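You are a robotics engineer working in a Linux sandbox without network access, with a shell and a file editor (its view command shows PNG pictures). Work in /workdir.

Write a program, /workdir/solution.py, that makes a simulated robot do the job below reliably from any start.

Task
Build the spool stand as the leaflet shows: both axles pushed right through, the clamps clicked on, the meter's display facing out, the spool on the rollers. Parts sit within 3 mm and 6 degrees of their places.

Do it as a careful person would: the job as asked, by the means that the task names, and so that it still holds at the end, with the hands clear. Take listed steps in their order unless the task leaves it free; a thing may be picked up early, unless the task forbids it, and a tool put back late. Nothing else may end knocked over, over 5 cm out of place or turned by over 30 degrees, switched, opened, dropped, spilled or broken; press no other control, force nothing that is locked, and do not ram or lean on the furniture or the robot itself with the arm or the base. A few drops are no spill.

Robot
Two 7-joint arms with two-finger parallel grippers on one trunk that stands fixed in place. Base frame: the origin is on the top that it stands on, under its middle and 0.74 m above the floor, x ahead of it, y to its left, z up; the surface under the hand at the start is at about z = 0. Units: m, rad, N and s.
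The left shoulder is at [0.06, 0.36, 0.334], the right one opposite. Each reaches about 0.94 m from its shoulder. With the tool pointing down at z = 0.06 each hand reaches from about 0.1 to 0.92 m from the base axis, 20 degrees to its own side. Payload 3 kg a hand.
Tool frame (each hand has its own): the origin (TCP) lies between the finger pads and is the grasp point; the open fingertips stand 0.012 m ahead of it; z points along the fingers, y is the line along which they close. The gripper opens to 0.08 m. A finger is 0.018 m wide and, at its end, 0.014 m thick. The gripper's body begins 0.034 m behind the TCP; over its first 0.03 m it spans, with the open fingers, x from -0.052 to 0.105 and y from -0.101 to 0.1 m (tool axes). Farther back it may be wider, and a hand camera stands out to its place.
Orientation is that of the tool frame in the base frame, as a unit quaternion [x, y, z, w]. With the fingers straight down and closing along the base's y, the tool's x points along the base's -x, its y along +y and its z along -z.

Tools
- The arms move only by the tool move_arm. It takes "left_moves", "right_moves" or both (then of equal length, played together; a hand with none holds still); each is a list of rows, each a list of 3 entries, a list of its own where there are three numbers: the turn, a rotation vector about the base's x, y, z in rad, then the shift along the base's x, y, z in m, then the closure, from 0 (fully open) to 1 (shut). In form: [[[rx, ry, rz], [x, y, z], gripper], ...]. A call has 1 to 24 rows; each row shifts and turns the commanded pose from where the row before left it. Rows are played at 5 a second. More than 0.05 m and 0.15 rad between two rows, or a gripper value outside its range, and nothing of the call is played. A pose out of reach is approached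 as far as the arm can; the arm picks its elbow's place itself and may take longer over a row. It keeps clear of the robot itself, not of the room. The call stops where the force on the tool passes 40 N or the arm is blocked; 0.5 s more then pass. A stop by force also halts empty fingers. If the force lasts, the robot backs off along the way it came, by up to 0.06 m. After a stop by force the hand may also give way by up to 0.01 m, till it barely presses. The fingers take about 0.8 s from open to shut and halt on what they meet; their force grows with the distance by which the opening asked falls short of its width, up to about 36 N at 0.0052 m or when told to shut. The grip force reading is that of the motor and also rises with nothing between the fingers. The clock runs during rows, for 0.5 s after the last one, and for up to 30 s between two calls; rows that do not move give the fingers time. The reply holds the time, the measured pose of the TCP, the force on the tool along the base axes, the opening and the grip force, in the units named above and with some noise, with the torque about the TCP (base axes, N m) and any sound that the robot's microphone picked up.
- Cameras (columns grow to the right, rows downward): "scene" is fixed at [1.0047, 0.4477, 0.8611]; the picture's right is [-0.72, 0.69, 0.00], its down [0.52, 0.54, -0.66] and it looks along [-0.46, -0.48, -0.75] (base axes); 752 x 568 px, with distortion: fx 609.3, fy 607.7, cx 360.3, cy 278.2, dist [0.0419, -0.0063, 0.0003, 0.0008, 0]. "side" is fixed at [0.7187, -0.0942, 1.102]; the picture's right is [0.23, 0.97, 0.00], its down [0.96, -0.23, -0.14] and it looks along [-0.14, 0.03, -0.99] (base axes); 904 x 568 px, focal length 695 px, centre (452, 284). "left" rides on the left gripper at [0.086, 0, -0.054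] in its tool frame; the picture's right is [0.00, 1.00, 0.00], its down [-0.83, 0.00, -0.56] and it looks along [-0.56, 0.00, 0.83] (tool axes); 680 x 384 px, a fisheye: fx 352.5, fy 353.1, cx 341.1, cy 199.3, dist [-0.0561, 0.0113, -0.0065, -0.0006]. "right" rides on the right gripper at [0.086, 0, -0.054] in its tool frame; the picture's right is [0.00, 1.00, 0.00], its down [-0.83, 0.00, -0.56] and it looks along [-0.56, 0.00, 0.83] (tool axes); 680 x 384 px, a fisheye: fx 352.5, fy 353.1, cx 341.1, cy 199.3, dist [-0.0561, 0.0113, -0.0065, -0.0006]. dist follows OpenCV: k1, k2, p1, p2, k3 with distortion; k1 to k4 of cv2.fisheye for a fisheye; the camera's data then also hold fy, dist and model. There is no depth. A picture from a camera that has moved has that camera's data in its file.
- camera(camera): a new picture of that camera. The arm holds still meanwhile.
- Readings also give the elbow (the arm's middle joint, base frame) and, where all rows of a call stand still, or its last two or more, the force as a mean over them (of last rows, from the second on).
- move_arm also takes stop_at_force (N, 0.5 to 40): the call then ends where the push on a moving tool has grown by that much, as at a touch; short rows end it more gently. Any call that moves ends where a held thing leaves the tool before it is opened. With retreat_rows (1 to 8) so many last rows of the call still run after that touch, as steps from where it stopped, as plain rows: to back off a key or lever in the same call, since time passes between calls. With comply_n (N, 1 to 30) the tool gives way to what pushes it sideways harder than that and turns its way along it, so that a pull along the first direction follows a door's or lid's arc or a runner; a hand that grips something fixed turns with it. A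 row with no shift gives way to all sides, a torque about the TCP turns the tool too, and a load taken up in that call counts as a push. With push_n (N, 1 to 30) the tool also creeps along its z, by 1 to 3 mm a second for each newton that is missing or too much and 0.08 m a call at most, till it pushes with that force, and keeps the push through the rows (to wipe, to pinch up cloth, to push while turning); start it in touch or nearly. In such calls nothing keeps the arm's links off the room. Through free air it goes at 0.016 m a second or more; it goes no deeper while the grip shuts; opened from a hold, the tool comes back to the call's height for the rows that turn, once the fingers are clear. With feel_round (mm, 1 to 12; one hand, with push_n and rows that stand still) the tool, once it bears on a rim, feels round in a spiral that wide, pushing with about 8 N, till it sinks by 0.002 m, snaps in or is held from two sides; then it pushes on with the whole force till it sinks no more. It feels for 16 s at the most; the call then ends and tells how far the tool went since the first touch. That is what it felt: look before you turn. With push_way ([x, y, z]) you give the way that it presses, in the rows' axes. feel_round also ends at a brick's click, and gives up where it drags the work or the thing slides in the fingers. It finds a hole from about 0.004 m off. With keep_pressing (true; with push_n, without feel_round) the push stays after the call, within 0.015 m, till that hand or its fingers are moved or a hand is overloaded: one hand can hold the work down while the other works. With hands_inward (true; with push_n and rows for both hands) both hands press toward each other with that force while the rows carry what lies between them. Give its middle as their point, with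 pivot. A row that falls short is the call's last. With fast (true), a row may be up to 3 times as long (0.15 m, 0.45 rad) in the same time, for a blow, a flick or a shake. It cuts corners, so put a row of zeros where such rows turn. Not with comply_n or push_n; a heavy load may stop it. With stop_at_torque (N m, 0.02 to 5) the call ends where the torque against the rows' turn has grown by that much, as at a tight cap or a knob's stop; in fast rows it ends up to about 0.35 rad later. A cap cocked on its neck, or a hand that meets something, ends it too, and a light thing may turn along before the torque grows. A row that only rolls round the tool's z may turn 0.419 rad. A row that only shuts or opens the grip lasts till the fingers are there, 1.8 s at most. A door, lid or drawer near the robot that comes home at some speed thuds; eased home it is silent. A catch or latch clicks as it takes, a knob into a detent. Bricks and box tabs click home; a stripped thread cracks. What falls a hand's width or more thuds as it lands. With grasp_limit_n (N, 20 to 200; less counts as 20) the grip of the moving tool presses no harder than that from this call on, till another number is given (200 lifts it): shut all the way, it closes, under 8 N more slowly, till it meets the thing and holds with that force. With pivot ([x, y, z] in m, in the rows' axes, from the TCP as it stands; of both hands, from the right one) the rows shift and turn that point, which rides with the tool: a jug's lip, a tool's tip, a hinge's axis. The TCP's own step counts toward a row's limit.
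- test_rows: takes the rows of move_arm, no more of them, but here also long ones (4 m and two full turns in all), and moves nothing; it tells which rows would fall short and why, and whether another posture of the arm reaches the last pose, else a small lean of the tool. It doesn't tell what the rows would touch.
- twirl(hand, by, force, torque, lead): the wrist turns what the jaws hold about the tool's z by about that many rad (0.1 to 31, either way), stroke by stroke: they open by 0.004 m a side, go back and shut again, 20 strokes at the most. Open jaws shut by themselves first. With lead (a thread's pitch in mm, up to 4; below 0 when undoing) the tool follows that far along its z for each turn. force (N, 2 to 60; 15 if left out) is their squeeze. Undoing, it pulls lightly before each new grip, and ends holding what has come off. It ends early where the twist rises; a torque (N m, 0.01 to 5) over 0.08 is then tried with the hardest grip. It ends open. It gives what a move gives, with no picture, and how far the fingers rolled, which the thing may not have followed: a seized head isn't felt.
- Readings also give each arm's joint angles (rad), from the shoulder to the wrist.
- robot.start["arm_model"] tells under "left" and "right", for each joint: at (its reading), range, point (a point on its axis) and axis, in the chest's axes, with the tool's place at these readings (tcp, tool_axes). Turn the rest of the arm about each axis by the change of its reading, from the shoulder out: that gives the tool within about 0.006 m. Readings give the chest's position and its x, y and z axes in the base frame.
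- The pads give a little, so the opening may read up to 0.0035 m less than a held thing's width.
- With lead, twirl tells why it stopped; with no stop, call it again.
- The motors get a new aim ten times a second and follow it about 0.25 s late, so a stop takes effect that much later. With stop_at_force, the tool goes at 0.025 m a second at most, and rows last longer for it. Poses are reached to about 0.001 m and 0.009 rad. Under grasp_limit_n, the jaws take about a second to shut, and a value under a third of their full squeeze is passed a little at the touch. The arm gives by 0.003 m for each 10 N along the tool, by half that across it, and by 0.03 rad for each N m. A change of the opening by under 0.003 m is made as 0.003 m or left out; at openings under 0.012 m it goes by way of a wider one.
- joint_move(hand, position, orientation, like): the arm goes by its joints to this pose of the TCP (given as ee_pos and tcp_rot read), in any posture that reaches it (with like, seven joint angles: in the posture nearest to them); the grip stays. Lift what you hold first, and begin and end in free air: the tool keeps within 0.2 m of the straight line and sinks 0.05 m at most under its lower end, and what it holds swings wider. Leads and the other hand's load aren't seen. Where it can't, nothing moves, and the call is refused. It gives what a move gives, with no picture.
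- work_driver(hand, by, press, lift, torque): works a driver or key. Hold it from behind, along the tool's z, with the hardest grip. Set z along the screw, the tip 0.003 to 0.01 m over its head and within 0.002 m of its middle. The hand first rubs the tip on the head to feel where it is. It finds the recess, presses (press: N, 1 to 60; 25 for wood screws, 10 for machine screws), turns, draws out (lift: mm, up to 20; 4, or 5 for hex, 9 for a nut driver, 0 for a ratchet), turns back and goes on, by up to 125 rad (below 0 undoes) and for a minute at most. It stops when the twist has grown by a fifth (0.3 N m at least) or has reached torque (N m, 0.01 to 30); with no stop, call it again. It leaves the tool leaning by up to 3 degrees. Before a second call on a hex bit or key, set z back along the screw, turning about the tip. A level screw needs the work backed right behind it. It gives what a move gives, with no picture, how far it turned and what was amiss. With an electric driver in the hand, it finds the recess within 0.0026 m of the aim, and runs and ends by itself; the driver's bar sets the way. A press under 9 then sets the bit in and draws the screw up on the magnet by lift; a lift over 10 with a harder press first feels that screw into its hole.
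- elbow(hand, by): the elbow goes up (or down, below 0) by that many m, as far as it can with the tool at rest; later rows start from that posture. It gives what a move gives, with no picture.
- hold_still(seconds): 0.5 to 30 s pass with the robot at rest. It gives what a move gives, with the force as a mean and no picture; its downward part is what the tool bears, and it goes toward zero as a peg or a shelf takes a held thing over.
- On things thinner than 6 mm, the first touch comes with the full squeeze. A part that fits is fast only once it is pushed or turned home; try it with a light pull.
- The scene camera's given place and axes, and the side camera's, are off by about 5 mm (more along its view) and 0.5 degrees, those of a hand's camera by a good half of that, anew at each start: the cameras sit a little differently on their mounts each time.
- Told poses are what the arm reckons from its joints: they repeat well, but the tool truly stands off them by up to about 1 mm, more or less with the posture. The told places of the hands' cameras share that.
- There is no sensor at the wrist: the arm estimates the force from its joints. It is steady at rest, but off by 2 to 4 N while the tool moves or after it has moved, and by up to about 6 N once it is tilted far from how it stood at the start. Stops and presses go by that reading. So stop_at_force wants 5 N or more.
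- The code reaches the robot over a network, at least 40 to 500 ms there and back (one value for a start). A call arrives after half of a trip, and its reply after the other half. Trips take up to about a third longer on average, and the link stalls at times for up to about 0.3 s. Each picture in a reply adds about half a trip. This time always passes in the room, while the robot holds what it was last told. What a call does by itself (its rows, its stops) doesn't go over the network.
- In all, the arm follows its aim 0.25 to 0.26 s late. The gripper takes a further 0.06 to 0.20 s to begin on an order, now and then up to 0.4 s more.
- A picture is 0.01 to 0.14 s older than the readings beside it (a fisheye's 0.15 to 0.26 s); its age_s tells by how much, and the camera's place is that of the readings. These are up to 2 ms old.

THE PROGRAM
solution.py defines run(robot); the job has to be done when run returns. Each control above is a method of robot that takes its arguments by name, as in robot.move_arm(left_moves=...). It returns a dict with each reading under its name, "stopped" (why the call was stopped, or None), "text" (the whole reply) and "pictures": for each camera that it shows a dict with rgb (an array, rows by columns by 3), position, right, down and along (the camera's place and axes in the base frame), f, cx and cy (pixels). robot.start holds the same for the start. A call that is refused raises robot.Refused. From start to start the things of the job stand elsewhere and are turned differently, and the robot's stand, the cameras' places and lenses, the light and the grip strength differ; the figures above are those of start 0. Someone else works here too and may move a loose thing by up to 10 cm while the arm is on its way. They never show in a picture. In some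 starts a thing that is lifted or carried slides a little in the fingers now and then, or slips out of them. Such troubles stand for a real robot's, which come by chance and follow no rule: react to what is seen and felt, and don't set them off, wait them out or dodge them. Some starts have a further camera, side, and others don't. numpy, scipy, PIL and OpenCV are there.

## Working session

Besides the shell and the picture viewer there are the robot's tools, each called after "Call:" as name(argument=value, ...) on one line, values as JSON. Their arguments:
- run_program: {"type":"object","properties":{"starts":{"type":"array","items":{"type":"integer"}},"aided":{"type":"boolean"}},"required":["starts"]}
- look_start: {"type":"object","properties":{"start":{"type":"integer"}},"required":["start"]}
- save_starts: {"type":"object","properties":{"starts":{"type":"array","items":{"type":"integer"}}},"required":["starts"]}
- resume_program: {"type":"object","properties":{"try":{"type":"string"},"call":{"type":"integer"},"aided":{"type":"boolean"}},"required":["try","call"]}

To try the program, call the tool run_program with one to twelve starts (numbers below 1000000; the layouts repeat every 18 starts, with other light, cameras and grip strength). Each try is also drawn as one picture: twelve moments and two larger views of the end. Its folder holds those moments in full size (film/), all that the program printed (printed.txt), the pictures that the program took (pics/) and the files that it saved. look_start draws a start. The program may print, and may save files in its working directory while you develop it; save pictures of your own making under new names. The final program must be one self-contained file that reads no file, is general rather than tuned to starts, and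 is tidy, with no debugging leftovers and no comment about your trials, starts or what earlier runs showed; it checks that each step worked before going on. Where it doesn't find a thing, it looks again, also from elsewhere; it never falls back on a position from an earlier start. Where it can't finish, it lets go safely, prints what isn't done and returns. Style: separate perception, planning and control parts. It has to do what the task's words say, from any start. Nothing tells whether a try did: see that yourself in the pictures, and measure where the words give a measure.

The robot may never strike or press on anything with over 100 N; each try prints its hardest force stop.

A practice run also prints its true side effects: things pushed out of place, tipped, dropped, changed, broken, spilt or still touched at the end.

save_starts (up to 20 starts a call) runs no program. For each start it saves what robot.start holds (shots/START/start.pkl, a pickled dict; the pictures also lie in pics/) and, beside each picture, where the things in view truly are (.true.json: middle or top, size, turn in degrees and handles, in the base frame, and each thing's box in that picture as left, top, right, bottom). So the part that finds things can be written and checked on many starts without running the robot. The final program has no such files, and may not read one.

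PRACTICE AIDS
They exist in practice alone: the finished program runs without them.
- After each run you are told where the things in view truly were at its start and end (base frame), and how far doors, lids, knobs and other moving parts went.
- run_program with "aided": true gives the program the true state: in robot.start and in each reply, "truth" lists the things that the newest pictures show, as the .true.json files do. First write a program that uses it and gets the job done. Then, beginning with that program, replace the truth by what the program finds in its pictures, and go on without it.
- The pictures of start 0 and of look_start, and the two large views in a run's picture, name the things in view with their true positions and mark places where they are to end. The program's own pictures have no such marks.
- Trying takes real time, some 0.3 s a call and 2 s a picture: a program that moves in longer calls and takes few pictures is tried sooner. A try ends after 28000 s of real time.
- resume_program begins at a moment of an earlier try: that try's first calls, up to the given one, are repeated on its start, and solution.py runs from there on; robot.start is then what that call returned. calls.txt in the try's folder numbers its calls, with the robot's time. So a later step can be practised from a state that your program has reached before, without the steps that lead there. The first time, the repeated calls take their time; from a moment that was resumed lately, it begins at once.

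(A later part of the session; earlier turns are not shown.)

```bash
cd /workdir && cat src/50_scene* src/20_kit*
```

```text
# ---------------------------------------------------------------------------------------------
# Perception: what is where
# ---------------------------------------------------------------------------------------------

# How far a held part may have slid (mm across and along the fingers) and swung (degrees), and how much better it
# must then fit the picture.
SLIDES = [(1, 1, 0.3, 0.0), (1.2, 1.5, 1.5, 0.04), (1, 7, 0.5, 0.08), (2, 5, 4, 0.11), (9, 9, 18, 0.2)]


DBG = 0
NOTE = lambda *a: None
def find_mount(shots):
    """How a hand's camera sits off its told place, from pictures of its open jaws and the tool's poses."""
    pictures = [Picture(data) for data, _ in shots]
    for picture, (_, tool) in zip(pictures, shots):
        picture.pose = invert(tool) @ picture.pose
    pads, _ = fit_edges(Body(PADS, np.eye(4)), pictures, [Body(BETWEEN_PADS, np.eye(4))], (2.5, 2.5, 2.5, .1, .1, .1))
    return invert(pictures[0].pose) @ invert(pads) @ pictures[0].pose


@dataclass(eq=False)
class Part(Body):
    kind: Kind
    step: Step = None
    held: bool = False
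    display_seen: bool = False
    missed: tuple = ()
    rests: tuple = ()


def levelled(kind, pose, within, rests=None):
    """The pose set level if it is close to a way of lying on level ground, else None."""
    ups = [pose[:3, :3] @ alike @ unit(rest) for alike in kind.alike for rest in rests or kind.rests]
    tilt = swing(highest((up[2], up) for up in ups), Z)
    return moved(pose, rotation=tilt, about=carry(pose, kind.shape.middle)) if np.linalg.norm(tilt) < within else None


def nearest_alike(kind, pose, wanted):
    """Of the poses in which a part looks and fits as in a given one, the one turned least from `wanted`."""
    return highest((np.trace(wanted[:3, :3].T @ pose[:3, :3] @ alike), pose @ make_pose(rotation=alike))
                   for alike in kind.alike)


def askew(kind, pose, wanted):
    """The rotation vector by which a part is turned from a pose; a round part's turn about its axis doesn't count."""
    pose = nearest_alike(kind, pose, wanted)
    return swing(wanted[:3, 1], pose[:3, 1]) if kind.round else turn_between(wanted, pose)


def squared(kind, pose, board):
    """A pose in which a round part's free turn about its axis is set by the board's axes."""
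    axis = pose[:3, 1]
    across = unit(np.cross(axis, board[:3, 1] if abs(axis[2]) > 0.7 else Z))
    return make_pose(pose[:3, 3], np.column_stack([across, axis, np.cross(across, axis)])) if kind.round else pose


def display_contrast(pose, picture, others):
    """How much brighter a picture shows the meter's display than the strip under it; 0 if it shows neither."""
    patches = [carry(pose, np.roll(flat_grid(np.linspace(-17, 17, 12), np.linspace(*span, 4), 7.5), 1, -1).reshape(-1, 3) * MM)
               for span in ((16, 28), (3, 9))]
    patches = [patch[picture.shows(patch, others)] for patch in patches]
    if pose[:3, 0] @ unit(picture.eye - pose[:3, 3]) < 0.3 or min(map(len, patches)) < 16:
        return 0.0
    display, strip = (np.percentile(sample(picture.rgb, picture.project(patch[None]))[..., 1], 60) for patch in patches)
    return float(np.log((display + 5) / (strip + 5)))


def orient_meter(meter, picture, others):
    """Turns the meter's pose the way round in which a picture shows its display, if it does."""
    middle = METER.shape.middle * (0, 1, 1)
    poses = [meter.pose @ make_pose(middle - flip @ middle, flip) for flip in both_ends(turns(X, 2))]
    contrasts = [display_contrast(pose, picture, others) for pose in poses]
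    NOTE("display", meter, meter.pose, max(contrasts), contrasts)
    if max(contrasts) > 0.3:
        meter.pose, meter.display_seen = poses[np.argmax(contrasts)], True
    elif meter.pose[2, 0] > 0.8:
        meter.pose = poses[1]


class Scene:
    """The bench and the parts on it, as the pictures have shown them."""

    def __init__(self, pictures):
        self.board = find_board(pictures)
        self.leaflet = []
        self.parts = []
        self.lost = []
        self.refuted = []

    @property
    def cradles(self):
        return [Body(shape, self.board @ make_pose(place[:3, 3] * (1, 1, 0))) for _, shape, place in CRADLES]

    @property
    def base(self):
        return next((part for part in self.parts if part.kind is BASE), None)

    @property
    def seated(self):
        return [part for part in self.parts if part.step]

    def loose(self, kind):
        return [part for part in self.parts if part.kind is kind and not part.step]

    def missing(self, kind):
        """How many parts of a kind have not been found."""
        return (kind is BASE) + sum(step.kind is kind for step in STEPS) - sum(part.kind is kind for part in self.parts)

    def bodies(self, *without):
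        fixtures = [Body(LABEL, self.board), Body(WALL, self.board), Body(TRUNK, np.eye(4)), *self.cradles]
        return [body for body in (*fixtures, *self.leaflet, *self.parts) if body not in without]

    def obstacles(self, *without):
        """What a hand has to keep clear of."""
        held = [part for part in self.parts if part.held]
        return [Body(BOARD, self.board), *self.bodies(*without, *held)]

    def ground(self, point):
        return BOARD_TOP * covers(BOARD, self.board, point)

    def views(self, pictures, part=None):
        """The pictures' evidence about a known part, or about things that are not known yet."""
        for picture in pictures:
            if picture.classes is None:
                picture.classes = classify(picture, self.board)
        return [Evidence(picture, self.bodies(part), part is None) for picture in pictures]

    def quality(self, body, found, views):
        """How sure it is that a body is there, from its colours and the share of its edges found; sure over 0."""
        middle = body.middle
        in_reach = covers(BENCH, self.board, middle) and TRUNK.distance(middle[None])[0] > 0.04 and middle[0] > 0.05
        colours = standing_out(body, views) if in_reach else -1
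        refuted = sum(body.shape is other.shape and distance(body.pose, other.pose) < 8 * MM for other in self.refuted)
        return min(colours - 0.15, found - 0.4) + (colours + found - 1) / 4 - 0.15 * refuted

    def unsupported(self, body):
        """By how much a body hangs in the air or sticks in other things."""
        return abs(clearance([body], self.obstacles(), 0.03))

    def matches(self, kind, place, views, tumbled):
        """Bodies of a kind near a place that fit the pictures, each with its quality."""
        poses = tumbled_poses(kind, place) if tumbled else resting_poses(kind, place, self.ground(place), kind.rests)
        for pose in match_colours(kind, poses, views, tumbled):
            if standing_out(Body(kind.shape, pose), views) > -0.1:
                spread = (3, 3, 3, *(4 + 3 * tumbled,) * 3)
                pose, found = self.fit(kind, pose, [view.picture for view in views], self.bodies(), spread)
                body = Body(kind.shape, pose)
                doubt = tumbled and 0.05 + 30 * max(0.0, self.unsupported(body) - 3 * MM)
                DBG and print(kind.name, tumbled, place, six(pose), "found %.2f col %.2f q %.2f doubt %.2f" % (found, standing_out(body, views), self.quality(body, found, views), doubt))
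                yield self.quality(body, found, views) - doubt, body

    def candidates(self, kind, pictures, count, around=None):
        """Up to `count` poses of things of a kind that are not known yet: lying level, or round a place in any way."""
        views, scored, chosen = self.views(pictures), [], {}
        places = [(place, False) for place in likely_places(kind, views, self.board, 2 * count + 4, around)]
        if around is not None:
            places = places[:3] + [(place, True) for place in likely_places(kind, views, self.board, 2, around, True)]
        for place, tumbled in places:
            sure = [body for body, quality in chosen.items() if quality > 0.35 + 0.2 * tumbled]
            near = [view for view in views if view.picture.shows(place[None], view.known)[0] or tumbled]
            near = sorted(near, key=lambda view: np.linalg.norm(view.picture.eye - place))[:3]
            if len(sure) >= count or not near or any(body.gap_to_points(place[None], 1) < 8 * MM for body in sure):
                continue
            scored += self.matches(kind, place, near, tumbled)
            chosen = {}
            for quality, body in sorted(scored, key=lambda pair: -pair[0]):
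                if quality > 0 and len(chosen) < count and not any(body.overlaps(other) for other in chosen):
                    chosen[body] = quality
        DBG is None and print(kind.name[:3], np.array(list(chosen.values())), end=" ")
        for body, quality in chosen.items():
            NOTE("found", Part(kind.shape, body.pose, kind), body.pose, quality, around)
        return [body.pose for body in chosen]

    @staticmethod
    def fit(kind, pose, pictures, others, spread):
        pose, found = fit_edges(Body(kind.shape, pose), pictures, others, spread)
        level = levelled(kind, pose, 6 * DEG)
        if level is not None:
            level, found_level = fit_edges(Body(kind.shape, level), pictures, others, (1, 1, 1, 0.1, 0.1, 1))
            if found_level > found - 0.08:
                return level, found_level
        return pose, found

    def search(self, kind, pictures, around=None):
        """Adds the parts of a kind that are still missing, as far as the pictures show them."""
        poses = self.candidates(kind, pictures, self.missing(kind), around) if self.missing(kind) and pictures else []
        self.parts += [Part(kind.shape, pose, kind) for pose in poses]
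        return bool(poses)

    def search_stand(self, pictures):
        """Looks for the base, with all that sits in it, anywhere in the pictures."""
        stand, solids = [self.base, *self.seated], {}
        for part in stand:
            shift = np.array(part.step.place if part.step else 0) * MM
            for colour, group in part.shape.by_colour.items():
                solids.setdefault(colour, []).extend((axis, centre + shift, half) for axis, centre, half in group)
        self.parts = [part for part in self.parts if part not in stand]
        poses = self.candidates(Kind("stand", Shape(3.0, **solids), [Z], [np.eye(3)]), pictures, 1)
        self.parts += stand
        for pose in poses:
            self.move_stand(pose)
        return bool(poses)

    def search_leaflet(self, pictures):
        self.leaflet = []
        for pose in self.candidates(FIGURE, pictures, 1):
            frame = make_pose(carry(pose, FIGURE.shape.middle))
            pose, _ = fit_edges(Body(SHEET, pose), pictures, self.bodies(), (4, 4, 1, 0.3, 0.3, 4), frame)
            self.leaflet = [Body(LEAFLET, pose)]

    def search_all(self, pictures):
        """Looks for everything that is missing, the most telling things first."""
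        self.board, _ = fit_edges(Body(BOARD, self.board), pictures, self.parts, (5, 5, 0.1, 0.01, 0.01, 0.6))
        if not self.leaflet:
            self.search_leaflet(pictures)
        for kind in KINDS:
            self.search(kind, pictures)

    def forget(self, part):
        self.parts.remove(part)
        self.lost.append(part)

    def cradle_place(self, kind, pose, within):
        """The place in a cradle that a part is within so many mm and twice as many degrees of, or None."""
        for place in (self.board @ place for held, _, place in CRADLES if held is kind):
            if distance(place, pose) < within * MM and np.linalg.norm(askew(kind, pose, place)) < 2 * within * DEG:
                return place
        return None

    def bedded(self, kind, pose, eye):
        """The pose set exactly into a cradle or on the ground, as seen from an eye, if it is close to that."""
        place = self.cradle_place(kind, pose, 9)
        if place is not None:
            poses = [(moved(pose, rotation=-askew(kind, pose, place)), (place - pose)[2, 3])]
        else:
            poses = [(level, max(self.ground(corner) - corner[2] for corner in Body(kind.shape, level).corners))
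                     for rest in kind.rests if (level := levelled(kind, pose, 7 * DEG, [rest])) is not None]
        ray = carry(pose, kind.shape.middle) - eye
        poses = [(-rise, moved(level, rise * ray / ray[2])) for level, rise in poses if -9 * MM < rise < 12 * MM]
        return highest(poses) if poses else None

    def confirm(self, part, pictures, spread):
        """Fits a loose part anew, from the last picture if it lies level; if it doesn't show there, it is forgotten."""
        others = self.bodies(part)
        pose, found = fit_edges(part, pictures, others, (spread,) * 6)
        sunk = min(corner[2] - self.ground(corner) for corner in Body(part.shape, pose).corners) < -3 * MM
        fits = [(found - 0.15 - 0.15 * sunk, (pose, found))]
        for start, share in ((pose, 0.5), (part.pose, 1)):
            if (start := self.bedded(part.kind, start, pictures[-1].eye)) is not None:
                freedom = np.array([1, 1, 0, 0, 0, 1]) * spread * share + (0, 0, 0.2, 0.05, 0.05, 0)
                fit = fit_edges(Body(part.shape, start), pictures[-1:], others, freedom)
                fits.append((fit[1], fit))
        pose, found = highest(fits)
        colours = agreement(Body(part.shape, pose), self.views(pictures[-1:], part))
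        NOTE("confirm", part, pose, found, (colours, pose is not fits[0][1][0]))
        if found < 0.45 or colours < 0.15:
            self.forget(part)
            self.refuted.append(part)
            raise Trouble(f"the {part.kind.name} is not where it was")
        part.pose, place = pose, self.cradle_place(part.kind, pose, 4)
        if place is not None:
            self.board = moved(self.board, (pose - place)[:3, 3] * (1, 1, 0))

    def seat(self, step):
        """The pose in which a step's part is to end."""
        place = np.array(step.place) * MM
        seat = self.base.pose @ make_pose(place)
        cheeks = [nearest_alike(CHEEK, part.pose, seat) @ make_pose(place - np.array(part.step.place) * MM)
                  for part in self.seated if part.kind is CHEEK and part.step.place[1] * place[1] >= 0]
        if cheeks and any(step.follows):
            shift = np.mean([carry(invert(seat), cheek[:3, 3]) for cheek in cheeks], axis=0) * step.follows
            seat = moved(seat @ make_pose(shift), rotation=turn_between(seat, cheeks[0]) * Z * (len(cheeks) == 1))
        return seat

    def misfit(self, part, step):
        """How far a part is from its seat: in mm along the way that it goes in and across that, and in degrees."""
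        seat = self.base.pose @ make_pose(np.array(step.place) * MM)
        offset = carry(invert(seat), part.pose[:3, 3]) / MM
        turned = np.linalg.norm(askew(part.kind, part.pose, seat)) / DEG
        return -offset @ step.way, np.linalg.norm(np.cross(offset, step.way)), turned

    def way_out(self, part):
        """The shift that frees a loose part: upward, but an axle whose tip is in the stand is drawn out."""
        for seat in (self.seat(step) for step in STEPS if step.kind is part.kind is AXLE):
            x, y, z = carry(invert(seat) @ part.pose, AXLE.shape.low * Y) / MM
            if np.hypot(x, z) < 7 and -60 < y < 44:
                return seat[:3, 1] * (50 - y) * MM
        return 0.02 * Z

    def move_stand(self, pose):
        before, self.base.pose = self.base.pose, levelled(BASE, pose, np.pi)
        for part in self.seated:
            part.pose = self.base.pose @ invert(before) @ part.pose

    def follow_stand(self, pictures):
        """Fits the base anew, and the cheeks within their play; tells whether the pictures show it there."""
        base = self.base
        pose, found = fit_edges(base, pictures, self.bodies(base), (3, 3, 1.5, 0.2, 0.2, 2))
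        NOTE("stand", base, pose, found, 0)
        if found < 0.5:
            return False
        self.move_stand(pose)
        for cheek in (part for part in self.seated if part.kind is CHEEK):
            seat = self.seat(cheek.step)
            pose, found = fit_edges(Body(cheek.shape, seat), pictures, self.bodies(cheek), (.7, .7, .1, .1, .1, .5))
            NOTE("cheek", cheek, pose, found, invert(seat) @ pose)
            cheek.pose = pose if found > 0.4 else cheek.pose
        return True

    def put(self, part, step):
        part.step, part.pose = step, nearest_alike(part.kind, self.seat(step), part.pose)

    def in_place(self, part, step, leeway=0.0):
        """Whether a part is in a step's place, give or take so many mm more than a picture can tell."""
        along, across, turned = self.misfit(part, step)
        NOTE("misfit", part, part.pose, 0, (along, across, turned))
        return abs(along) < 2.8 + leeway + step.beyond * (along < 0) and across < 2.8 + leeway / 2 and turned < 5

    def fit_load(self, part, picture, tool):
        """Fits a held part anew; that it has slid or swung between the pads is believed only on clear evidence."""
        views = self.views([picture], part)
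        for _ in range(2):
            fits, before = [], part.corners
            for across, along, swung, doubt in SLIDES:
                pose, found = fit_edges(part, [picture], self.bodies(part), (across, 0.4, along, 0.3, swung, 0.5), tool)
                colours = agreement(Body(part.shape, pose), views)
                NOTE("load", part, pose, found, colours)
                fits.append((max(found, 0 if doubt else 0.4) + colours / 2 - doubt, pose))
            NOTE("held", part, highest(fits), int(np.argmax([f[0] for f in fits])), part.pose)
            part.pose = highest(fits)
            if np.linalg.norm(part.corners - before, axis=1).max() < 4 * MM:
                break

    def fit_seated(self, part, step, picture):
        """Whether a picture shows a part in its place."""
        part.pose = nearest_alike(part.kind, self.seat(step), part.pose)
        part.pose, found = fit_edges(part, [picture], self.bodies(part), (1.5, 1.5, 2, 1.5, 1.5, 1.5))
        colours = agreement(part, self.views([picture], part))
        NOTE("seated", part, part.pose, found, colours)
        return found > 0.35 and colours > 0 and self.in_place(part, step)


# ---------------------------------------------------------------------------------------------
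# The kit, the bench and the hand
# ---------------------------------------------------------------------------------------------

@dataclass
class Grip:
    """Where a part may be pinched: a spot (mm), the closing axis, the width there, how far the TCP may stay
    behind the spot, how little the grip is liked, and the room that the open jaws leave on each side."""
    spot: tuple
    axis: np.ndarray
    width: float
    backs: tuple
    cost: float = 0.0
    room: float = 9.0


@dataclass(eq=False)
class Kind:
    """A kind of part, whose frame is parallel to the base's when it is seated.

    It can lie with any of `rests` up, looks and fits the same under the rotations `alike`, and is
    looked for by the colours in `tells`, or else by the first of its colours.
    """
    name: str
    shape: Shape
    rests: list
    alike: list
    grips: list = ()
    tells: tuple = ()

    @property
    def round(self):
        return len(self.alike) > 2

    @cached_property
    def mark(self):
        """The piece of it that it is looked for by."""
        return Shape(**{colour: self.shape.by_colour[colour] for colour in self.tells or self.shape.colours[:1]})


def turns(axis, count):
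    return [turn(axis * 2 * np.pi * k / count) for k in range(count)]


def both_ends(rotations):
    return [rotation @ flip for rotation in rotations for flip in turns(Z, 2)]


def cheek_solids():
    solids = [box(-60, 60, -6, 6, 0, 20), box(-12.7, 12.7, -6, 6, 20, 23)]
    for s in SIGNS:
        solids += [box(s * 12.7, s * 28.4, -6, 6, 20, 37), box(s * 51.6, s * 60, -6, 6, 20, 37),
                   box(s * 28.4, s * 51.6, -4.4, 4.4, 20, 23)]
        for side in SIGNS:
            solids += [box(s * x0, s * x1, side * 4.4, side * 6, 20, top)
                       for x0, x1, top in ((28.4, 34.5, 37), (34.5, 45.5, 28), (45.5, 51.6, 37))]
    return solids


def base_solids():
    solids = [box(-97.5, 97.5, -57.6, 57.6, 0.8, 9.4), *tray(0, 0, 15.3, 19.3, 2.1, 10, 17.8),
              *tray(83, 0, 8.1, 25.1, 2.2, 10, 18.5), *tray(-85, 0, 7, 7, 2.2, 10, 26.9)]
    for side in SIGNS:
        solids += tray(0, side * 36, 61.2, 7.2, 2, 10, 22.5)
        for x in (-40, 40):
            solids += [box(x + x0, x + x1, side * 11, side * 17, 10, top)
                       for x0, x1, top in ((-15.7, -12.65, 47), (-12.65, 12.65, 31.7), (12.65, 15.7, 47))]
    return solids


BASE = Kind("base", Shape(3.0, grey=base_solids()), [Z], [np.eye(3)])
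CARTRIDGE = Kind(
    "cartridge", Shape(orange=[box(-13.9, 13.9, -17.9, 17.9, 0, 25.3)], grey=[box(-14, 14, -18, 18, 25.3, 28)]),
    [Z, X, Y, -Z], turns(Z, 2),
    [Grip((0, 0, 20), Y, 36, (7, 3)), Grip((0, 0, 14), Z, 28, (0, 6), 2),
     *(Grip((0, 0, z), axis, width, (0, 7), 2) for z in (4, 14) for axis, width in ((X, 28), (Y, 36)))],
    ("orange", "grey"))
CHEEK = Kind(
    "cheek", Shape(blue=cheek_solids()), [Z, Y, -Z], turns(Z, 2),
    [*(Grip((x, 0, 29), Y, 12, (8,)) for x in (-40, 40)), *(Grip((x, 0, 12), Y, 12, (0, 8), 3) for x in (-40, 0, 40)),
     *(Grip((x, 0, 18.5), Z, 37, (0, 8, 11), 2) for x in (-54, -21, 21, 54)), Grip((0, 0, 11.5), Z, 23, (8, 11), 2, 5)])
BEARING = Kind(
    "bearing", Shape(1.2, steel=[cylinder(1, 11, -3.42, 3.42), cylinder(1, 5.8, -3.6, 3.6)],
                     red=[cylinder(1, 8.8, -3.51, 3.51)]),
    [Z, Y], both_ends(turns(Y, 24)),
    [Grip((0, 0, 0), Y, 7, (13.5,)), *(Grip((0, 0, 0), r @ X, 22, (4, 9.5, 11.2), 3) for r in turns(Y, 12)[:6])],
    ("steel", "red"))
ROLLER = Kind(
    "roller", Shape(dark=[cylinder(1, 12, -26, 26), *(cylinder(1, 16, s * 26, s * 29) for s in SIGNS)]),
    [Z, Y], both_ends(turns(Y, 24)),
    [Grip((0, 0, 0), r @ X, 24, (4,)) for r in turns(Y, 24)[:12]] + [Grip((0, 0, 0), Y, 58, (0, 8), 3)])
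AXLE = Kind(
    "axle", Shape(steel=[cylinder(1, 4.0, -46, 42), cylinder(1, 2.8, -51, -46)],
                  red=[cylinder(1, 9, 42.6, 57.4), cylinder(1, 8.4, 42, 58)]),
    [Z, Z + 0.056 * Y], turns(Y, 24),
    [Grip((0, 53.5, 0), r @ X, 18, (3, 5)) for r in turns(Y, 24)[:12]] + [Grip((0, 10, 0), X, 7.6, (3, 7), 3)],
    ("red",))
CLAMP = Kind(
    "clamp", Shape(yellow=[box(-60, 60, -6, 6, 20, 28), box(-27, 27, -6, 6, 12, 20), box(-12, 12, -6, 6, 0, 12),
                           *(box(s * 54, s * 60, -6, 6, 12, 20) for s in SIGNS)]),
    [Z, Y, -Z], turns(Z, 2),
    [Grip((0, 0, 22), Y, 12, (4,)), Grip((0, 0, 6), Y, 12, (0, 7), 3),
     Grip((0, 0, 14), Z, 28, (0, 7.5), 2), *(Grip((x, 0, 24), Z, 8, (0, 7.5), 2) for x in (-40, 40))])
GUIDE = Kind(
    "guide", Shape(green=[box(-6, 6, -6, 6, 0, 68), cylinder(0, 12, -6, 6, (0, 0, 68))]),
    [Z, X, Y + 0.088 * Z], turns(Z, 2),
    [Grip((0, 0, 68), X, 12, (3,)), Grip((0, 0, 68), Y, 24, (3, 7.5), 1),
     *(Grip((0, 0, z), axis, 12, (0, 7.5), 2) for z in (20, 44) for axis in (X, Y))])
METER = Kind(
    "meter", Shape(dark=[box(-7, 6, -24, 24, 0, 32)], display=[box(5.5, 7, -20.4, 20.4, 11, 30.3)]),
    [Z, X, -X, -Z, Y], [np.eye(3)],
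    [Grip((0, 0, 22), X, 14, (4,)), Grip((0, 0, 22), Y, 48, (4,), 1), *(Grip((0, 0, z), Y, 48, (6.5, 11), 2) for z in (3, 17)),
     *(Grip((0, y, 16), Z, 32, (0, 6.5), 1) for y in (-10, 0, 10)),
     *(Grip((0, y, 22), X, 14, (4,), 1) for y in (-14, 14))])
SPOOL = Kind(
    "spool", Shape(3.0, 26, purple=[cylinder(1, 62, -19.5, 19.5)], grey=[cylinder(1, 70, s * 19.5, s * 22) for s in SIGNS]),
    [Z, Y], both_ends(turns(Y, 24)), [Grip((0, 0, 0), Y, 44, (50,), room=13), Grip((48, 0, 0), X, 44, (19,), 6)],
    ("purple", "grey"))
KINDS = (SPOOL, BASE, CHEEK, CLAMP, GUIDE, AXLE, CARTRIDGE, ROLLER, METER, BEARING)


@dataclass(eq=False)
class Step:
    """A step of the leaflet: a part's place in the base's frame (mm) and how it goes in.

    It goes in along `way` at `pace` mm a row, and is guided over the last `depth` mm. It is let go `drop` mm
    short of its place, or up to `slack` mm earlier if it meets a force of `touch` N; one that has to bear on a stop
    is pushed up to `beyond` mm further, and one that `clicks` is pressed home. `follows` marks the axes along which
    the place moves with the cheeks, which have play in their slots.
    """
    kind: Kind
    place: tuple
    depth: float
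    drop: float = 0.5
    follows: tuple = (0, 0, 0)
    way: tuple = (0, 0, -1)
    clicks: bool = False
    pace: float = 2.0
    touch: float = 8.0
    slack: float = 2.0
    beyond: float = 0.0

    @property
    def rise(self):
        """How far over its place the part is held to be seen together with the stand."""
        return (min(self.depth, 28) + 12) * MM


STEPS = [
    Step(CARTRIDGE, (0, 0, 10), 7.5),
    *(Step(CHEEK, (0, y, 10), 12.8) for y in (36, -36)),
    *(Step(BEARING, (x, y, 44), 14, 3.5, (1, 1, 0), slack=4) for y in (36, -36) for x in (-40, 40)),
    *(Step(ROLLER, (x, 0, 43.4), 28, 2, (0, 1, 0)) for x in (-40, 40)),
    *(Step(AXLE, (x, 0, 43.6), 93, 0.3, (1, 1, 0), (0, -1, 0), pace=1.5, touch=5, beyond=2) for x in (-40, 40)),
    *(Step(CLAMP, (0, y, 35.6), 11.5, 2.5, (1, 1, 0), clicks=True) for y in (36.8, -36.8)),
    Step(GUIDE, (-85, 0, 10), 16.6),
    Step(METER, (83, 0, 10), 8.5),
    Step(SPOOL, (0, 0, 115), 10),
]

# The leaflet lies on a wedge and leans back by 30 degrees; it is found by the figure at its lower right.
SHEET = Shape(10.0, anything=[box(-3, 0, -210, 210, 0, 297)])
LEAFLET = Shape(10.0, anything=[box(-back, 0, -211, 211, low, 297) for back, low in ((25, 0), (65, 25), (128, 55))])
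FIGURE = Kind("leaflet", Shape(purple=[box(-1, 0, 90, 163, 32, 56)], grey=[box(-1, 0, 50, 203, 0, 7)],
                               yellow=[box(-1, 0, 90, 163, z, z + 8) for z in (19, 61)]),
              [X + 1.732 * Z], [np.eye(3)])

# The kit board, its label, the wall at the end of the bench and the bench's top, in the board's frame.
BOARD = Shape(8.0, anything=[box(-160, 160, -440, 440, 0, 8)])
BOARD_TOP = 8 * MM
LABEL = Shape(10.0, steel=[box(128, 156, -425, -295, 7, 8)])
WALL = Shape(40.0, anything=[box(-700, 90, -760, -605, 0, 1000)])
BENCH = Shape(100.0, anything=[box(-300, 204, -595, 590, -30, 0)])


def forks(ys, inner, seat, top):
    """Forks that a rod lies in."""
    return [box(x0, x1, y - 2.5, y + 2.5, 8, z) for y in ys
            for x0, x1, z in ((-inner - 3, -inner, top), (-inner, inner, seat), (inner, inner + 3, top))]


# The board's cradles: the kind that they hold, their shape, and the places (mm) of the parts in them.
CRADLES = [(kind, Shape(board=solids), make_pose(np.array(place) * MM)) for kind, solids, places in (
    (CHEEK, tray(0, 0, 61.5, 7.2, 2, 8, 18), [(70, y, 8) for y in (-395, -333)]),
    (CLAMP, tray(0, 0, 13, 7.2, 2, 8, 18), [(-85, y, 8) for y in (-395, -333)]),
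    (BEARING, tray(0, 0, 12, 4.3, 2, 8, 18), [(x, y, 19) for x in (40, 110) for y in (-255, -195)]),
    (ROLLER, forks((-14, 14), 12.6, 14, 25), [(x, -225, 26) for x in (-120, -50)]),
    (AXLE, forks((-28, 30), 4.5, 17, 23.5), [(x, 228, 21) for x in (55, 115)]),
    (GUIDE, tray(0, 0, 7, 7, 2, 8, 22), [(-60, -125, 8)]),
    (SPOOL, tray(0, 0, 32, 24, 3, 8, 21), [(-70, 330, 80)])) for place in places]

# The robot's post and the feet of its arms, in the base frame.
TRUNK = Shape(20.0, anything=[cylinder(2, 50, 0, 900), *(cylinder(2, 95, 0, 400, (50, s * 360, 0)) for s in SIGNS)])

# The tool's frame: fingers down, the hand camera's place, and the way in which it sees best.
DOWN = np.diag([-1.0, 1.0, -1.0])
CAMERA = np.array([86, 0, -54]) * MM
SIGHT = turn(-27 * DEG * Y) @ Z
WIDEST = 80
PADS = Shape(1.0, dark=[box(-8.5, 8.7, s * 40, s * 49.3, -5.5, 9.5) for s in SIGNS])
BETWEEN_PADS = Shape(anything=[box(-10, 10, -42, 42, -8, 11)])
HAND_BODY = Shape(4.0, anything=[
    box(-24, 24, -101, 101, -44, -34), box(-33, 33, -103, 103, -100, -44), box(-53, -30, -22, 22, -90, -42),
    box(68, 111, -24, 24, -94, -43), box(30, 75, -18, 18, -104, -60), cylinder(2, 52, -230, -100)])


@lru_cache(maxsize=None)
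def fingers_shape(opening):
    """The fingers in the tool's frame, with the jaws so many mm apart."""
    return Shape(4.0, anything=[box(-half, half, s * opening / 2, s * (opening / 2 + out), z0, z1) for s in SIGNS
                                for half, out, z0, z1 in ((9, 14.2, -6, 12), (9.5, 20, -15, -6), (10.5, 26.5, -36, -15))])


@lru_cache(maxsize=None)
def hand_shape(opening):
    return Shape(4.0, anything=fingers_shape(opening).by_colour["anything"] + HAND_BODY.by_colour["anything"])
```

```bash
cd /workdir && cat src/60_kin* src/70_pl*
```

```text
# ---------------------------------------------------------------------------------------------
# Planning: the arm's postures
# ---------------------------------------------------------------------------------------------

class Chain:
    """An arm's kinematics, for many postures at once."""
    ELBOW_SWINGS = (0.0, -0.45, 0.45, -0.9, 0.9)
    TIGHTEST_WRIST = -0.2
    # How thick the arm is at four points from the elbow to the wrist, and at its flange.
    RADII = (0.08, 0.08, 0.11, 0.128, 0.08)

    def __init__(self, model, chest):
        self.rest = np.array(model["at"])
        self.low, self.high = np.array(model["range"]).T
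        self.low[5] = max(self.low[5], self.TIGHTEST_WRIST)
        self.jams = []
        self.points, self.axes = carry(chest, model["point"]), np.array(model["axis"]) @ chest[:3, :3].T
        self.tool = chest @ make_pose(model["tcp"], Rotation.from_matrix(model["tool_axes"]).as_matrix().T)

    def forward(self, postures):
        """The joints' points and axes, and the tool's poses."""
        poses, points, axes = np.tile(np.eye(4), (len(postures), 1, 1)), [], []
        for point, axis, change in zip(self.points, self.axes, (postures - self.rest).T):
            points.append(poses[:, :3, :3] @ point + poses[:, :3, 3])
            axes.append(poses[:, :3, :3] @ axis)
            link = np.tile(np.eye(4), (len(postures), 1, 1))
            link[:, :3, :3] = turn(np.outer(change, unit(axis)))
            link[:, :3, 3] = point - link[:, :3, :3] @ point
            poses = poses @ link
        return np.stack(points, 1), np.stack(axes, 1), poses @ self.tool

    def solve(self, goals, third):
        """Postures that reach poses with the third joint held, and whether they do."""
        postures = np.tile([0, 0.3, 0, 2.0, 0, 1.0, 0], (len(goals), 1))
        postures[:, 2] = third
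        wanted, have = (poses[:, :3, 3] - self.points[0] for poses in (goals, self.forward(postures)[2]))
        postures[:, 0] = np.arctan2(np.cross(have, wanted) @ self.axes[0], (have * wanted)[:, :2].sum(1))
        free = [0, 1, 3, 4, 5]
        for _ in range(16):
            points, axes, poses = self.forward(postures)
            tip, along = poses[:, None, :3, 3], poses[:, None, :3, 2]
            miss = np.hstack([goals[:, :3, 3] - tip[:, 0], 0.3 * (goals[:, :3, 2] - along[:, 0])])
            slopes = np.dstack([np.cross(axes, tip - points), 0.3 * np.cross(axes, along)])[:, free]
            step = np.linalg.solve(slopes @ slopes.transpose(0, 2, 1) + 1e-3 * np.eye(5), slopes @ miss[..., None])
            postures[:, free] += step[..., 0] / np.maximum(1, 2 * np.abs(step).max(1))
            postures = np.clip(postures, self.low, self.high)
        have, wanted = poses[:, :3, 0], goals[:, :3, 0]
        roll = np.arctan2((np.cross(have, wanted) * axes[:, 6]).sum(1), (have * wanted).sum(1))
        middle = (self.low[6] + self.high[6]) / 2
        postures[:, 6] = middle + (roll - middle + np.pi) % (2 * np.pi) - np.pi
        return postures, np.linalg.norm(miss, axis=1) < 2 * MM

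    def postures(self, goals, obstacles):
        """The easiest posture for each pose, and its strain; that is infinite where there is none."""
        count = len(self.ELBOW_SWINGS)
        postures, reached = self.solve(np.repeat(goals, count, 0), np.tile(self.ELBOW_SWINGS, len(goals)))
        room = np.minimum(postures - self.low, self.high - postures)
        strain = (2 * np.exp(-room / 0.15).sum(1) + 4 * np.exp(-room[:, 6] / 0.3) + postures[:, 2] ** 2
                  + 0.15 * postures[:, 4] ** 2 + 3 * np.exp(-(postures[:, 3] - 0.5) / 0.2))
        strain += sum(5 * np.exp(-np.linalg.norm(postures - jam, axis=1) / 0.6) for jam in self.jams)
        points, _, tools = self.forward(postures)
        strain += 12 * np.maximum(-tools[:, 1, 3] * np.sign(self.points[0, 1]) - 0.15, 0)
        links = np.stack([points[:, 3] + share * (points[:, 4] - points[:, 3]) for share in (0, 0.35, 0.7, 1)]
                         + [points[:, 6]], 1).reshape(-1, 3)
        tall = [body for body in obstacles if body.corners[:, 2].max() > 0.04]
        gaps = np.min([links[:, 2], *(body.shape.distance(carry(invert(body.pose), links)) for body in tall)], 0)
        gaps = (gaps.reshape(len(postures), -1) - self.RADII).min(1)
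        strain += 2 * np.exp(-gaps / 0.015)
        strain = np.where(reached & (room.min(1) > 0.08) & (gaps > 0), strain, np.inf).reshape(-1, count)
        return postures.reshape(-1, count, 7)[np.arange(len(goals)), strain.argmin(1)], strain.min(1)


# ---------------------------------------------------------------------------------------------
# Planning: routes, viewpoints and grasps
# ---------------------------------------------------------------------------------------------

def tilt(pose):
    """The angle between the fingers and straight down."""
    return float(np.arccos(np.clip(-pose[2, 2], -1, 1)))


def backed(pose, by):
    """The tool's pose drawn back along its fingers."""
    return moved(pose, -by * pose[:3, 2])


def cheapest(options, extra, most=3000):
    """Of (cost, option) pairs, the option that costs least with its extra cost, which is slow to find."""
    best, least = None, np.inf
    for cost, option in sorted(options, key=lambda pair: pair[0])[:most]:
        if cost < least and cost + (more := extra(option)) < least:
            best, least = option, cost + more
    return best


def plan_route(arm, goal, posture, obstacles, floor):
    """Poses that take the tool to a goal on a straight line seen from above, as low over a floor as is safe."""
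    count = 2 + int(max(distance(arm.aim, goal) / 0.025, np.abs(posture - arm.joints).max() / 0.12))
    shares = np.linspace(0, 1, count)[:, None]
    poses = arm.chain.forward(arm.joints + shares * (posture - arm.joints))[2]
    poses[:, :3, 3] = arm.aim[:3, 3] + shares * (goal - arm.aim)[:3, 3]
    poses[0], poses[-1] = arm.aim, goal
    rises = np.zeros(count)
    for k, pose in enumerate(poses):
        while True:
            bodies = arm.bodies(moved(pose, rises[k] * Z))
            if min(body.corners[:, 2].min() for body in bodies) > floor and clearance(bodies, obstacles, 0.02) > 0.011:
                break
            rises[k] += 0.008
            if pose[2, 3] + rises[k] > 0.5:
                raise Trouble("there is no free way for the hand")
    heights = poses[:, 2, 3] + rises
    heights = np.max([np.r_[heights[0], heights[:-1]], heights, np.r_[heights[1:], heights[-1]]], axis=0)
    if rises.any():
        poses[:, 2, 3] = np.minimum(np.maximum.accumulate(heights), np.maximum.accumulate(heights[::-1])[::-1])
    return [*poses, goal]


def view_pose(target, far, rotation):
    """The tool's pose with which its camera looks at a point from so far away."""
    return make_pose(target - rotation @ (CAMERA + far * SIGHT), rotation)


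def plan_view(arms, target, far, obstacles, unlike=(), sides=(), lowest=0.0):
    """An arm and a pose to look at a point, if possible from one of some sides and unlike some earlier pictures."""
    rotations = [yaw @ turn(lean * DEG * Y) @ DOWN for yaw in turns(Z, 12) for lean in (-15, 5, 25, 45)]
    poses = np.array([view_pose(target, far, rotation) for rotation in rotations])
    sights = poses[:, :3, :3] @ SIGHT
    costs = sum((8 * np.maximum(sights @ unit(target - picture.eye) - 0.7, 0) for picture in unlike), 3 * (1 + sights[:, 2]))
    costs = costs + 6 * np.min([1 + sights @ side for side in (sides if len(sides) else [0 * Z])], axis=0)
    options = []
    for arm in arms:
        postures, strains = arm.chain.postures(poses, obstacles)
        efforts = costs + strains + 0.15 * np.abs(postures - arm.joints).sum(1) + 0.1 * (1 + poses[:, 0, 0])
        options += [(effort, (arm, pose)) for effort, pose in zip(efforts, poses) if np.isfinite(effort) and pose[2, 3] > lowest]
    screens = [body for body in obstacles if body.gap_to_points(target[None], MM) > 0]

    def blocked(view):
        arm, pose = view
        eye = carry(pose, CAMERA)
        if clearance(arm.bodies(pose), obstacles, 0.03) < 0.02:
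            return np.inf
        return 8 * any(body.hides(eye, (target + 0.03 * unit(eye - target))[None]) for body in screens)

    view = cheapest(options, blocked)
    if not view:
        raise Trouble("there is no place to look from")
    return view


@dataclass(eq=False)
class Grasp:
    """The tool's pose in a part's frame, with its grip and with how little it is liked."""
    pose: np.ndarray
    grip: Grip
    cost: float = 0.0

    def as_measured(self, part, tool):
        """The grasp that a tool really has on a part, which the pads keep centred and square."""
        change = invert(part.pose @ self.pose) @ tool
        rotation = turn(turn_between(np.eye(4), change) * Y)
        return Grasp(self.pose @ make_pose(change[:3, 3] * (1, 0, 1), rotation), self.grip)


@lru_cache(maxsize=None)
def grasps_of(kind):
    """All grasps on a kind of part; those that hold its bulk out of the camera's sight cost more."""
    grasps = []
    for grip in kind.grips:
        for sign, spin, back in itertools.product(SIGNS, turns(Y, 24), grip.backs):
            pose = make_pose(np.array(grip.spot) * MM, turn(swing(Y, sign * grip.axis)) @ spin)
            unseen = max(0.0, -carry(invert(pose), kind.shape.middle)[0] - 15 * MM)
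            grasps.append(Grasp(backed(pose, back * MM), grip, grip.cost + 0.3 * grip.backs.index(back) + 100 * unseen))
    return grasps


class Site:
    """A part's pose among obstacles, and the shifts by which it is brought there or taken away.

    With a `twist`, the hand comes so far askew about the vertical, and its jaws turn the part as they shut.
    """

    def __init__(self, body, alike, shifts, obstacles, twist=0.0):
        self.body, self.alike, self.shifts, self.obstacles, self.twist = body, alike, shifts, obstacles, twist
        self.rooms = {}

    def room(self, tool, grip):
        """The room (mm) that open jaws can leave on each side of the part, and a cost for how tight it all is."""
        key = (tool.round(4) + 0.0).tobytes(), grip.width
        if key not in self.rooms:
            self.rooms[key] = self._room(tool, grip)
        return self.rooms[key]

    def _room(self, tool, grip):
        def keep(hands, obstacles, margin):
            return all(clearance([hand], obstacles, margin * MM) >= margin * MM for hand in hands)

        closed = [Body(hand_shape(int(grip.width)), moved(tool, shift)) for shift in self.shifts]
        if keep(closed, self.obstacles, -1):
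            slant = ((grip.width + 18 * abs(np.sin(self.twist))) / np.cos(self.twist) - grip.width) / 2
            for room, margin, cost in ((grip.room, 2.5, 0), (5, 1.5, 0.3), (3, 0.2, 1.5), (3, -1, 5)):
                room += slant
                opened = (Body(hand_shape(opening_for(grip.width, room)), backed(tool, by)) for by in (0, 0.015, 0.04))
                if keep(opened, [self.body, *self.obstacles], margin):
                    return room, cost + sum(1.5 * (not keep(closed, self.obstacles, gap)) for gap in (0.5, 2))
        return 0, np.inf

    def reaches(self, arms, grasps):
        """The ways in which the arms can reach grasps on the part, as upright as its like poses allow."""
        poses = np.array([self.body.pose @ make_pose(rotation=alike) for alike in self.alike])
        tools = poses @ np.array([grasp.pose for grasp in grasps])[:, None]
        tools[..., :3, :3] = turn(self.twist * Z) @ tools[..., :3, :3]
        downs = -tools[..., 2, 2]
        which, like = np.nonzero((downs > np.cos(64 * DEG)) & (downs > downs.max(1, keepdims=True) - 0.04))
        tools, reaches = tools[which, like], []
        _, first, same = np.unique(tools.round(4).reshape(-1, 16) + 0.0, True, True, axis=0)
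        for arm in arms if len(tools) else ():
            postures, strains = arm.chain.postures(tools[first], self.obstacles)
            costs = (strains + 0.05 * np.abs(postures - arm.joints).sum(1))[same.ravel()]
            reaches += [Reach(arm, grasps[k], tool, cost + 3 * tilt(tool) ** 2 + 4 * abs(self.twist), self)
                        for k, tool, cost in zip(which, tools, costs) if np.isfinite(cost)]
        return reaches


def opening_for(width, room):
    return int(min(width + 2 * room, WIDEST))


@dataclass(eq=False)
class Reach:
    """An arm's tool at a grasp on a part."""
    arm: "Arm"
    grasp: Grasp
    tool: np.ndarray
    cost: float
    site: Site

    @property
    def opening(self):
        return opening_for(self.grasp.grip.width, self.site.room(self.tool, self.grasp.grip)[0])

    @property
    def tightness(self):
        return self.site.room(self.tool, self.grasp.grip)[1] if self.site else 0.0


def pick_reaches(arms, part, scene, *ignored):
    """The ways to pick a part up, askew if there is no room otherwise; those like one that has missed it cost more."""
    reaches, obstacles = [], scene.obstacles(part, *ignored)
    for twist in np.array([0, -25, 25, -50, 50]) * DEG:
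        reaches += Site(part, [np.eye(3)], [scene.way_out(part)], obstacles, twist).reaches(arms, grasps_of(part.kind))
        if twist >= 0 and len(part.missed) < 2 and (best := easiest(reaches)) and best.tightness < 5:
            break
    for reach, missed in itertools.product(reaches, part.missed):
        reach.cost += 2 * np.exp(-distance(reach.tool, missed) / 0.012 - angle(reach.tool, missed) / 3)
    return reaches


def in_the_way(arms, part, scene):
    """A loose part that keeps the hands from picking up another one, or None."""
    others = [other for other in scene.parts if not other.step and other not in (part, scene.base)]
    others = sorted(others, key=lambda other: np.linalg.norm(other.middle - part.middle))[:3]
    return next((other for other in others if easiest(pick_reaches(arms, part, scene, other))), None)


def seat_site(part, step, scene):
    seat = scene.seat(step)
    out = -seat[:3, :3] @ step.way * MM
    return Site(Body(part.shape, moved(seat, out * step.drop)), part.kind.alike,
                [out * step.depth / 2, out * step.depth, step.rise * Z], scene.obstacles(part))


def seat_reaches(arms, part, step, scene):
    """The ways in which the arms can seat a part; those that give the camera a flat view of the stand cost more."""
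    reaches = seat_site(part, step, scene).reaches(arms, grasps_of(part.kind))
    for reach in reaches:
        reach.cost += 6 * max(0.0, np.cos(32 * DEG) + reach.tool[2, :3] @ SIGHT)
    return [reach for reach in reaches if np.isfinite(reach.tightness)]


def easiest(reaches):
    """The reach that costs least among those that have room, or None."""
    return cheapest([(reach.grasp.cost + reach.cost, reach) for reach in reaches], lambda reach: reach.tightness)


def plan_direct(picks, seats):
    """A reach to pick a part up with, with which the same hand can also seat it."""
    seats_by_grasp = {}
    for seat in seats:
        seats_by_grasp.setdefault((seat.arm, seat.grasp), []).append(seat)
    options = [(pick.grasp.cost + pick.cost + seat.cost, (pick, seat))
               for pick in picks for seat in seats_by_grasp.get((pick.arm, pick.grasp), ())]
    pair = cheapest(options, lambda pair: np.inf if np.isinf(pair[0].tightness) else sum(r.tightness for r in pair))
    return pair and pair[0]


def plan_seat(arm, step, scene):
    """The reach with which a hand can seat the part that it holds; once over the place, it keeps to its choice."""
    reaches = seat_site(arm.load, step, scene).reaches([arm], [arm.grasp])
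    for reach in reaches:
        reach.cost -= 3 * (distance(reach.tool, arm.pose) < 0.06 and angle(reach.tool, arm.pose) < 5 * DEG)
    return easiest(reaches)


def free_spots(part, scene, count):
    """Places on the board, well apart, with room round them and near a part but not where it was put before."""
    spots = carry(scene.board, flat_grid(np.linspace(-0.08, 0.08, 5), np.linspace(-0.36, 0.36, 37), 0.015).reshape(-1, 3))
    free = np.min([body.shape.distance(carry(invert(body.pose), spots)) for body in scene.bodies(part)], axis=0)
    costs = 1.2 * np.linalg.norm(spots - part.middle, axis=1) - 40 * np.minimum(free, part.shape.radius + 0.05)
    costs += sum(np.linalg.norm(spots - rest, axis=1) < 0.05 for rest in part.rests)
    for _ in range(count):
        spot = spots[costs.argmin()]
        yield costs.min(), spot
        costs[np.linalg.norm(spots - spot, axis=1) < 0.05] = np.inf


def plan_rest(arm, part, grasp, scene, seats=None):
    """The reach with which a hand can put a part down on the board; if given, so that it can be taken to some seats."""
    obstacles, options = scene.obstacles(part), []
    for (cost, spot), fall in itertools.product(free_spots(part, scene, 4), (1, 5, 15)):
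        for pose in resting_poses(part.kind, spot, BOARD_TOP, part.kind.rests):
            site = Site(Body(part.shape, moved(pose, fall * MM * Z)), part.kind.alike, [0.02 * Z], obstacles)
            reaches = site.reaches([arm], [grasp])
            if reaches and site.body.gap(scene.bodies(part), 8 * MM) >= 8 * MM:
                landed = Site(Body(part.shape, pose), part.kind.alike, [0.02 * Z], obstacles)
                options += [(cost + fall + reach.cost, (reach, landed)) for reach in reaches]

    def hindrance(option):
        reach, landed = option
        if seats is not None and np.isfinite(reach.tightness):
            arms, grasps = (list(dict.fromkeys(column)) for column in zip(*((s.arm, s.grasp) for s in seats)))
            if not plan_direct(landed.reaches(arms, grasps), seats):
                return np.inf
        return reach.tightness

    option = cheapest(options, hindrance, 150) if seats is None or seats else None
    return option and option[0]


def plan_by_board(picks, seats, part, scene):
    """A reach to pick a part up with, to put it down again in a way in which it can be taken to its seat."""
    def stands(pick):
        return min((alike @ pick.grasp.pose[:3, 2])[2] for alike in part.kind.alike) < -0.6

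    picks = sorted(filter(stands, picks), key=lambda pick: pick.grasp.cost + pick.cost)
    picks = itertools.islice((pick for pick in picks if pick.tightness < 2), 4)
    return next((pick for pick in picks if plan_rest(pick.arm, part, pick.grasp, scene, seats)), None)


@lru_cache(maxsize=None)
def hands_fit(offset, first_width, second_width):
    """Whether two hands, one at an offset from the other, can pass a part; only their fingers may come close."""
    hands = (np.eye(4), first_width), (np.reshape(offset, (4, 4)), second_width)
    for by, margin in ((0.0, 1.5 * MM), (0.012, 1.5 * MM), (0.04, 8 * MM)):
        for (still, held), (moving, width) in (hands, hands[::-1]):
            coming = Body(hand_shape(opening_for(width, 6)), backed(moving, by))
            if Body(hand_shape(int(held)), still).gap([coming], margin) < margin:
                return False
    return Body(HAND_BODY, np.eye(4)).gap([Body(HAND_BODY, hands[1][0])], 8 * MM) >= 8 * MM


def plan_meeting(giver, giving, taker, taking, shape, scene):
    """The pose, low over a free piece of the board, in which a part can be handed over; None if there is none."""
    left, right = (grasp.pose[:3, 2] for grasp in (giving, taking)[::1 if giver.side == "left" else -1])
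    upright = turn(swing(unit(right - left), Y))
    obstacles = scene.obstacles()
    spots = carry(scene.board, [(0.02, y, z) for y in (-0.22, -0.14, 0, 0.14, 0.22) for z in (0.12, 0.16, 0.21)])
    risks = [15 * spot[2] + sum(3 if part is scene.base else 0.4 for part in scene.parts if not part.held
                                and part.gap_to_points(spot[None] * (1, 1, 0), 1) < 0.05) for spot in spots]
    rotations = [turn(yaw * DEG * Z) @ roll @ upright for yaw in (-30, 0, 30) for roll in turns(Y, 12)]
    poses = np.array([make_pose(spot - r @ shape.middle, r) for spot in spots for r in rotations])
    costs = np.repeat(risks, len(rotations))
    hands = [(arm, backed(grasp.pose, by)) for arm, grasp in ((giver, giving), (taker, taking)) for by in (0, 0.12)]
    for arm, tool in hands:
        tools = poses @ tool
        worth = np.isfinite(costs) & (tools[:, 2, 2] < 0.15)
        costs[~worth] = np.inf
        if worth.any():
            costs[worth] += arm.chain.postures(tools[worth], obstacles)[1]

    def blocked(pose):
        bodies = [Body(hand_shape(WIDEST), pose @ tool) for _, tool in hands]
        return np.inf if clearance([Body(shape, pose), *bodies], obstacles, 0.02) < 0.02 else 0

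    return cheapest([pair for pair in zip(costs, poses) if np.isfinite(pair[0])], blocked, 150)


def plan_handover(picks, seats, shape, scene):
    """A reach to pick a part up with, one of the other arm to seat it with, and the pose to pass it in; or None."""
    def fitting(reaches):
        best = {}
        for reach in sorted(reaches, key=lambda reach: reach.grasp.cost + reach.cost):
            if (reach.arm, reach.grasp) not in best and np.isfinite(reach.tightness):
                best[reach.arm, reach.grasp] = reach
        return [(reach.grasp.cost + reach.cost + reach.tightness, reach) for reach in best.values()]

    options = []
    for (first, pick), (second, seat) in itertools.product(fitting(picks), fitting(seats)):
        offset = invert(pick.grasp.pose) @ seat.grasp.pose
        if pick.arm is not seat.arm and offset[2, 2] < 0.3:
            cost = first + second + abs(offset[2, 2] + 0.5) - 20 * np.linalg.norm(offset[:3, 3])
            options.append((cost, tuple(offset.round(5).flat), pick, seat))
    fits = ((pick, seat) for _, offset, pick, seat in sorted(options, key=lambda option: option[0])
            if hands_fit(offset, pick.grasp.grip.width, seat.grasp.grip.width))
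    for pick, seat in itertools.islice(fits, 12):
        meeting = plan_meeting(pick.arm, pick.grasp, seat.arm, seat.grasp, shape, scene)
        if meeting is not None:
            return pick, seat, meeting
    return None
```

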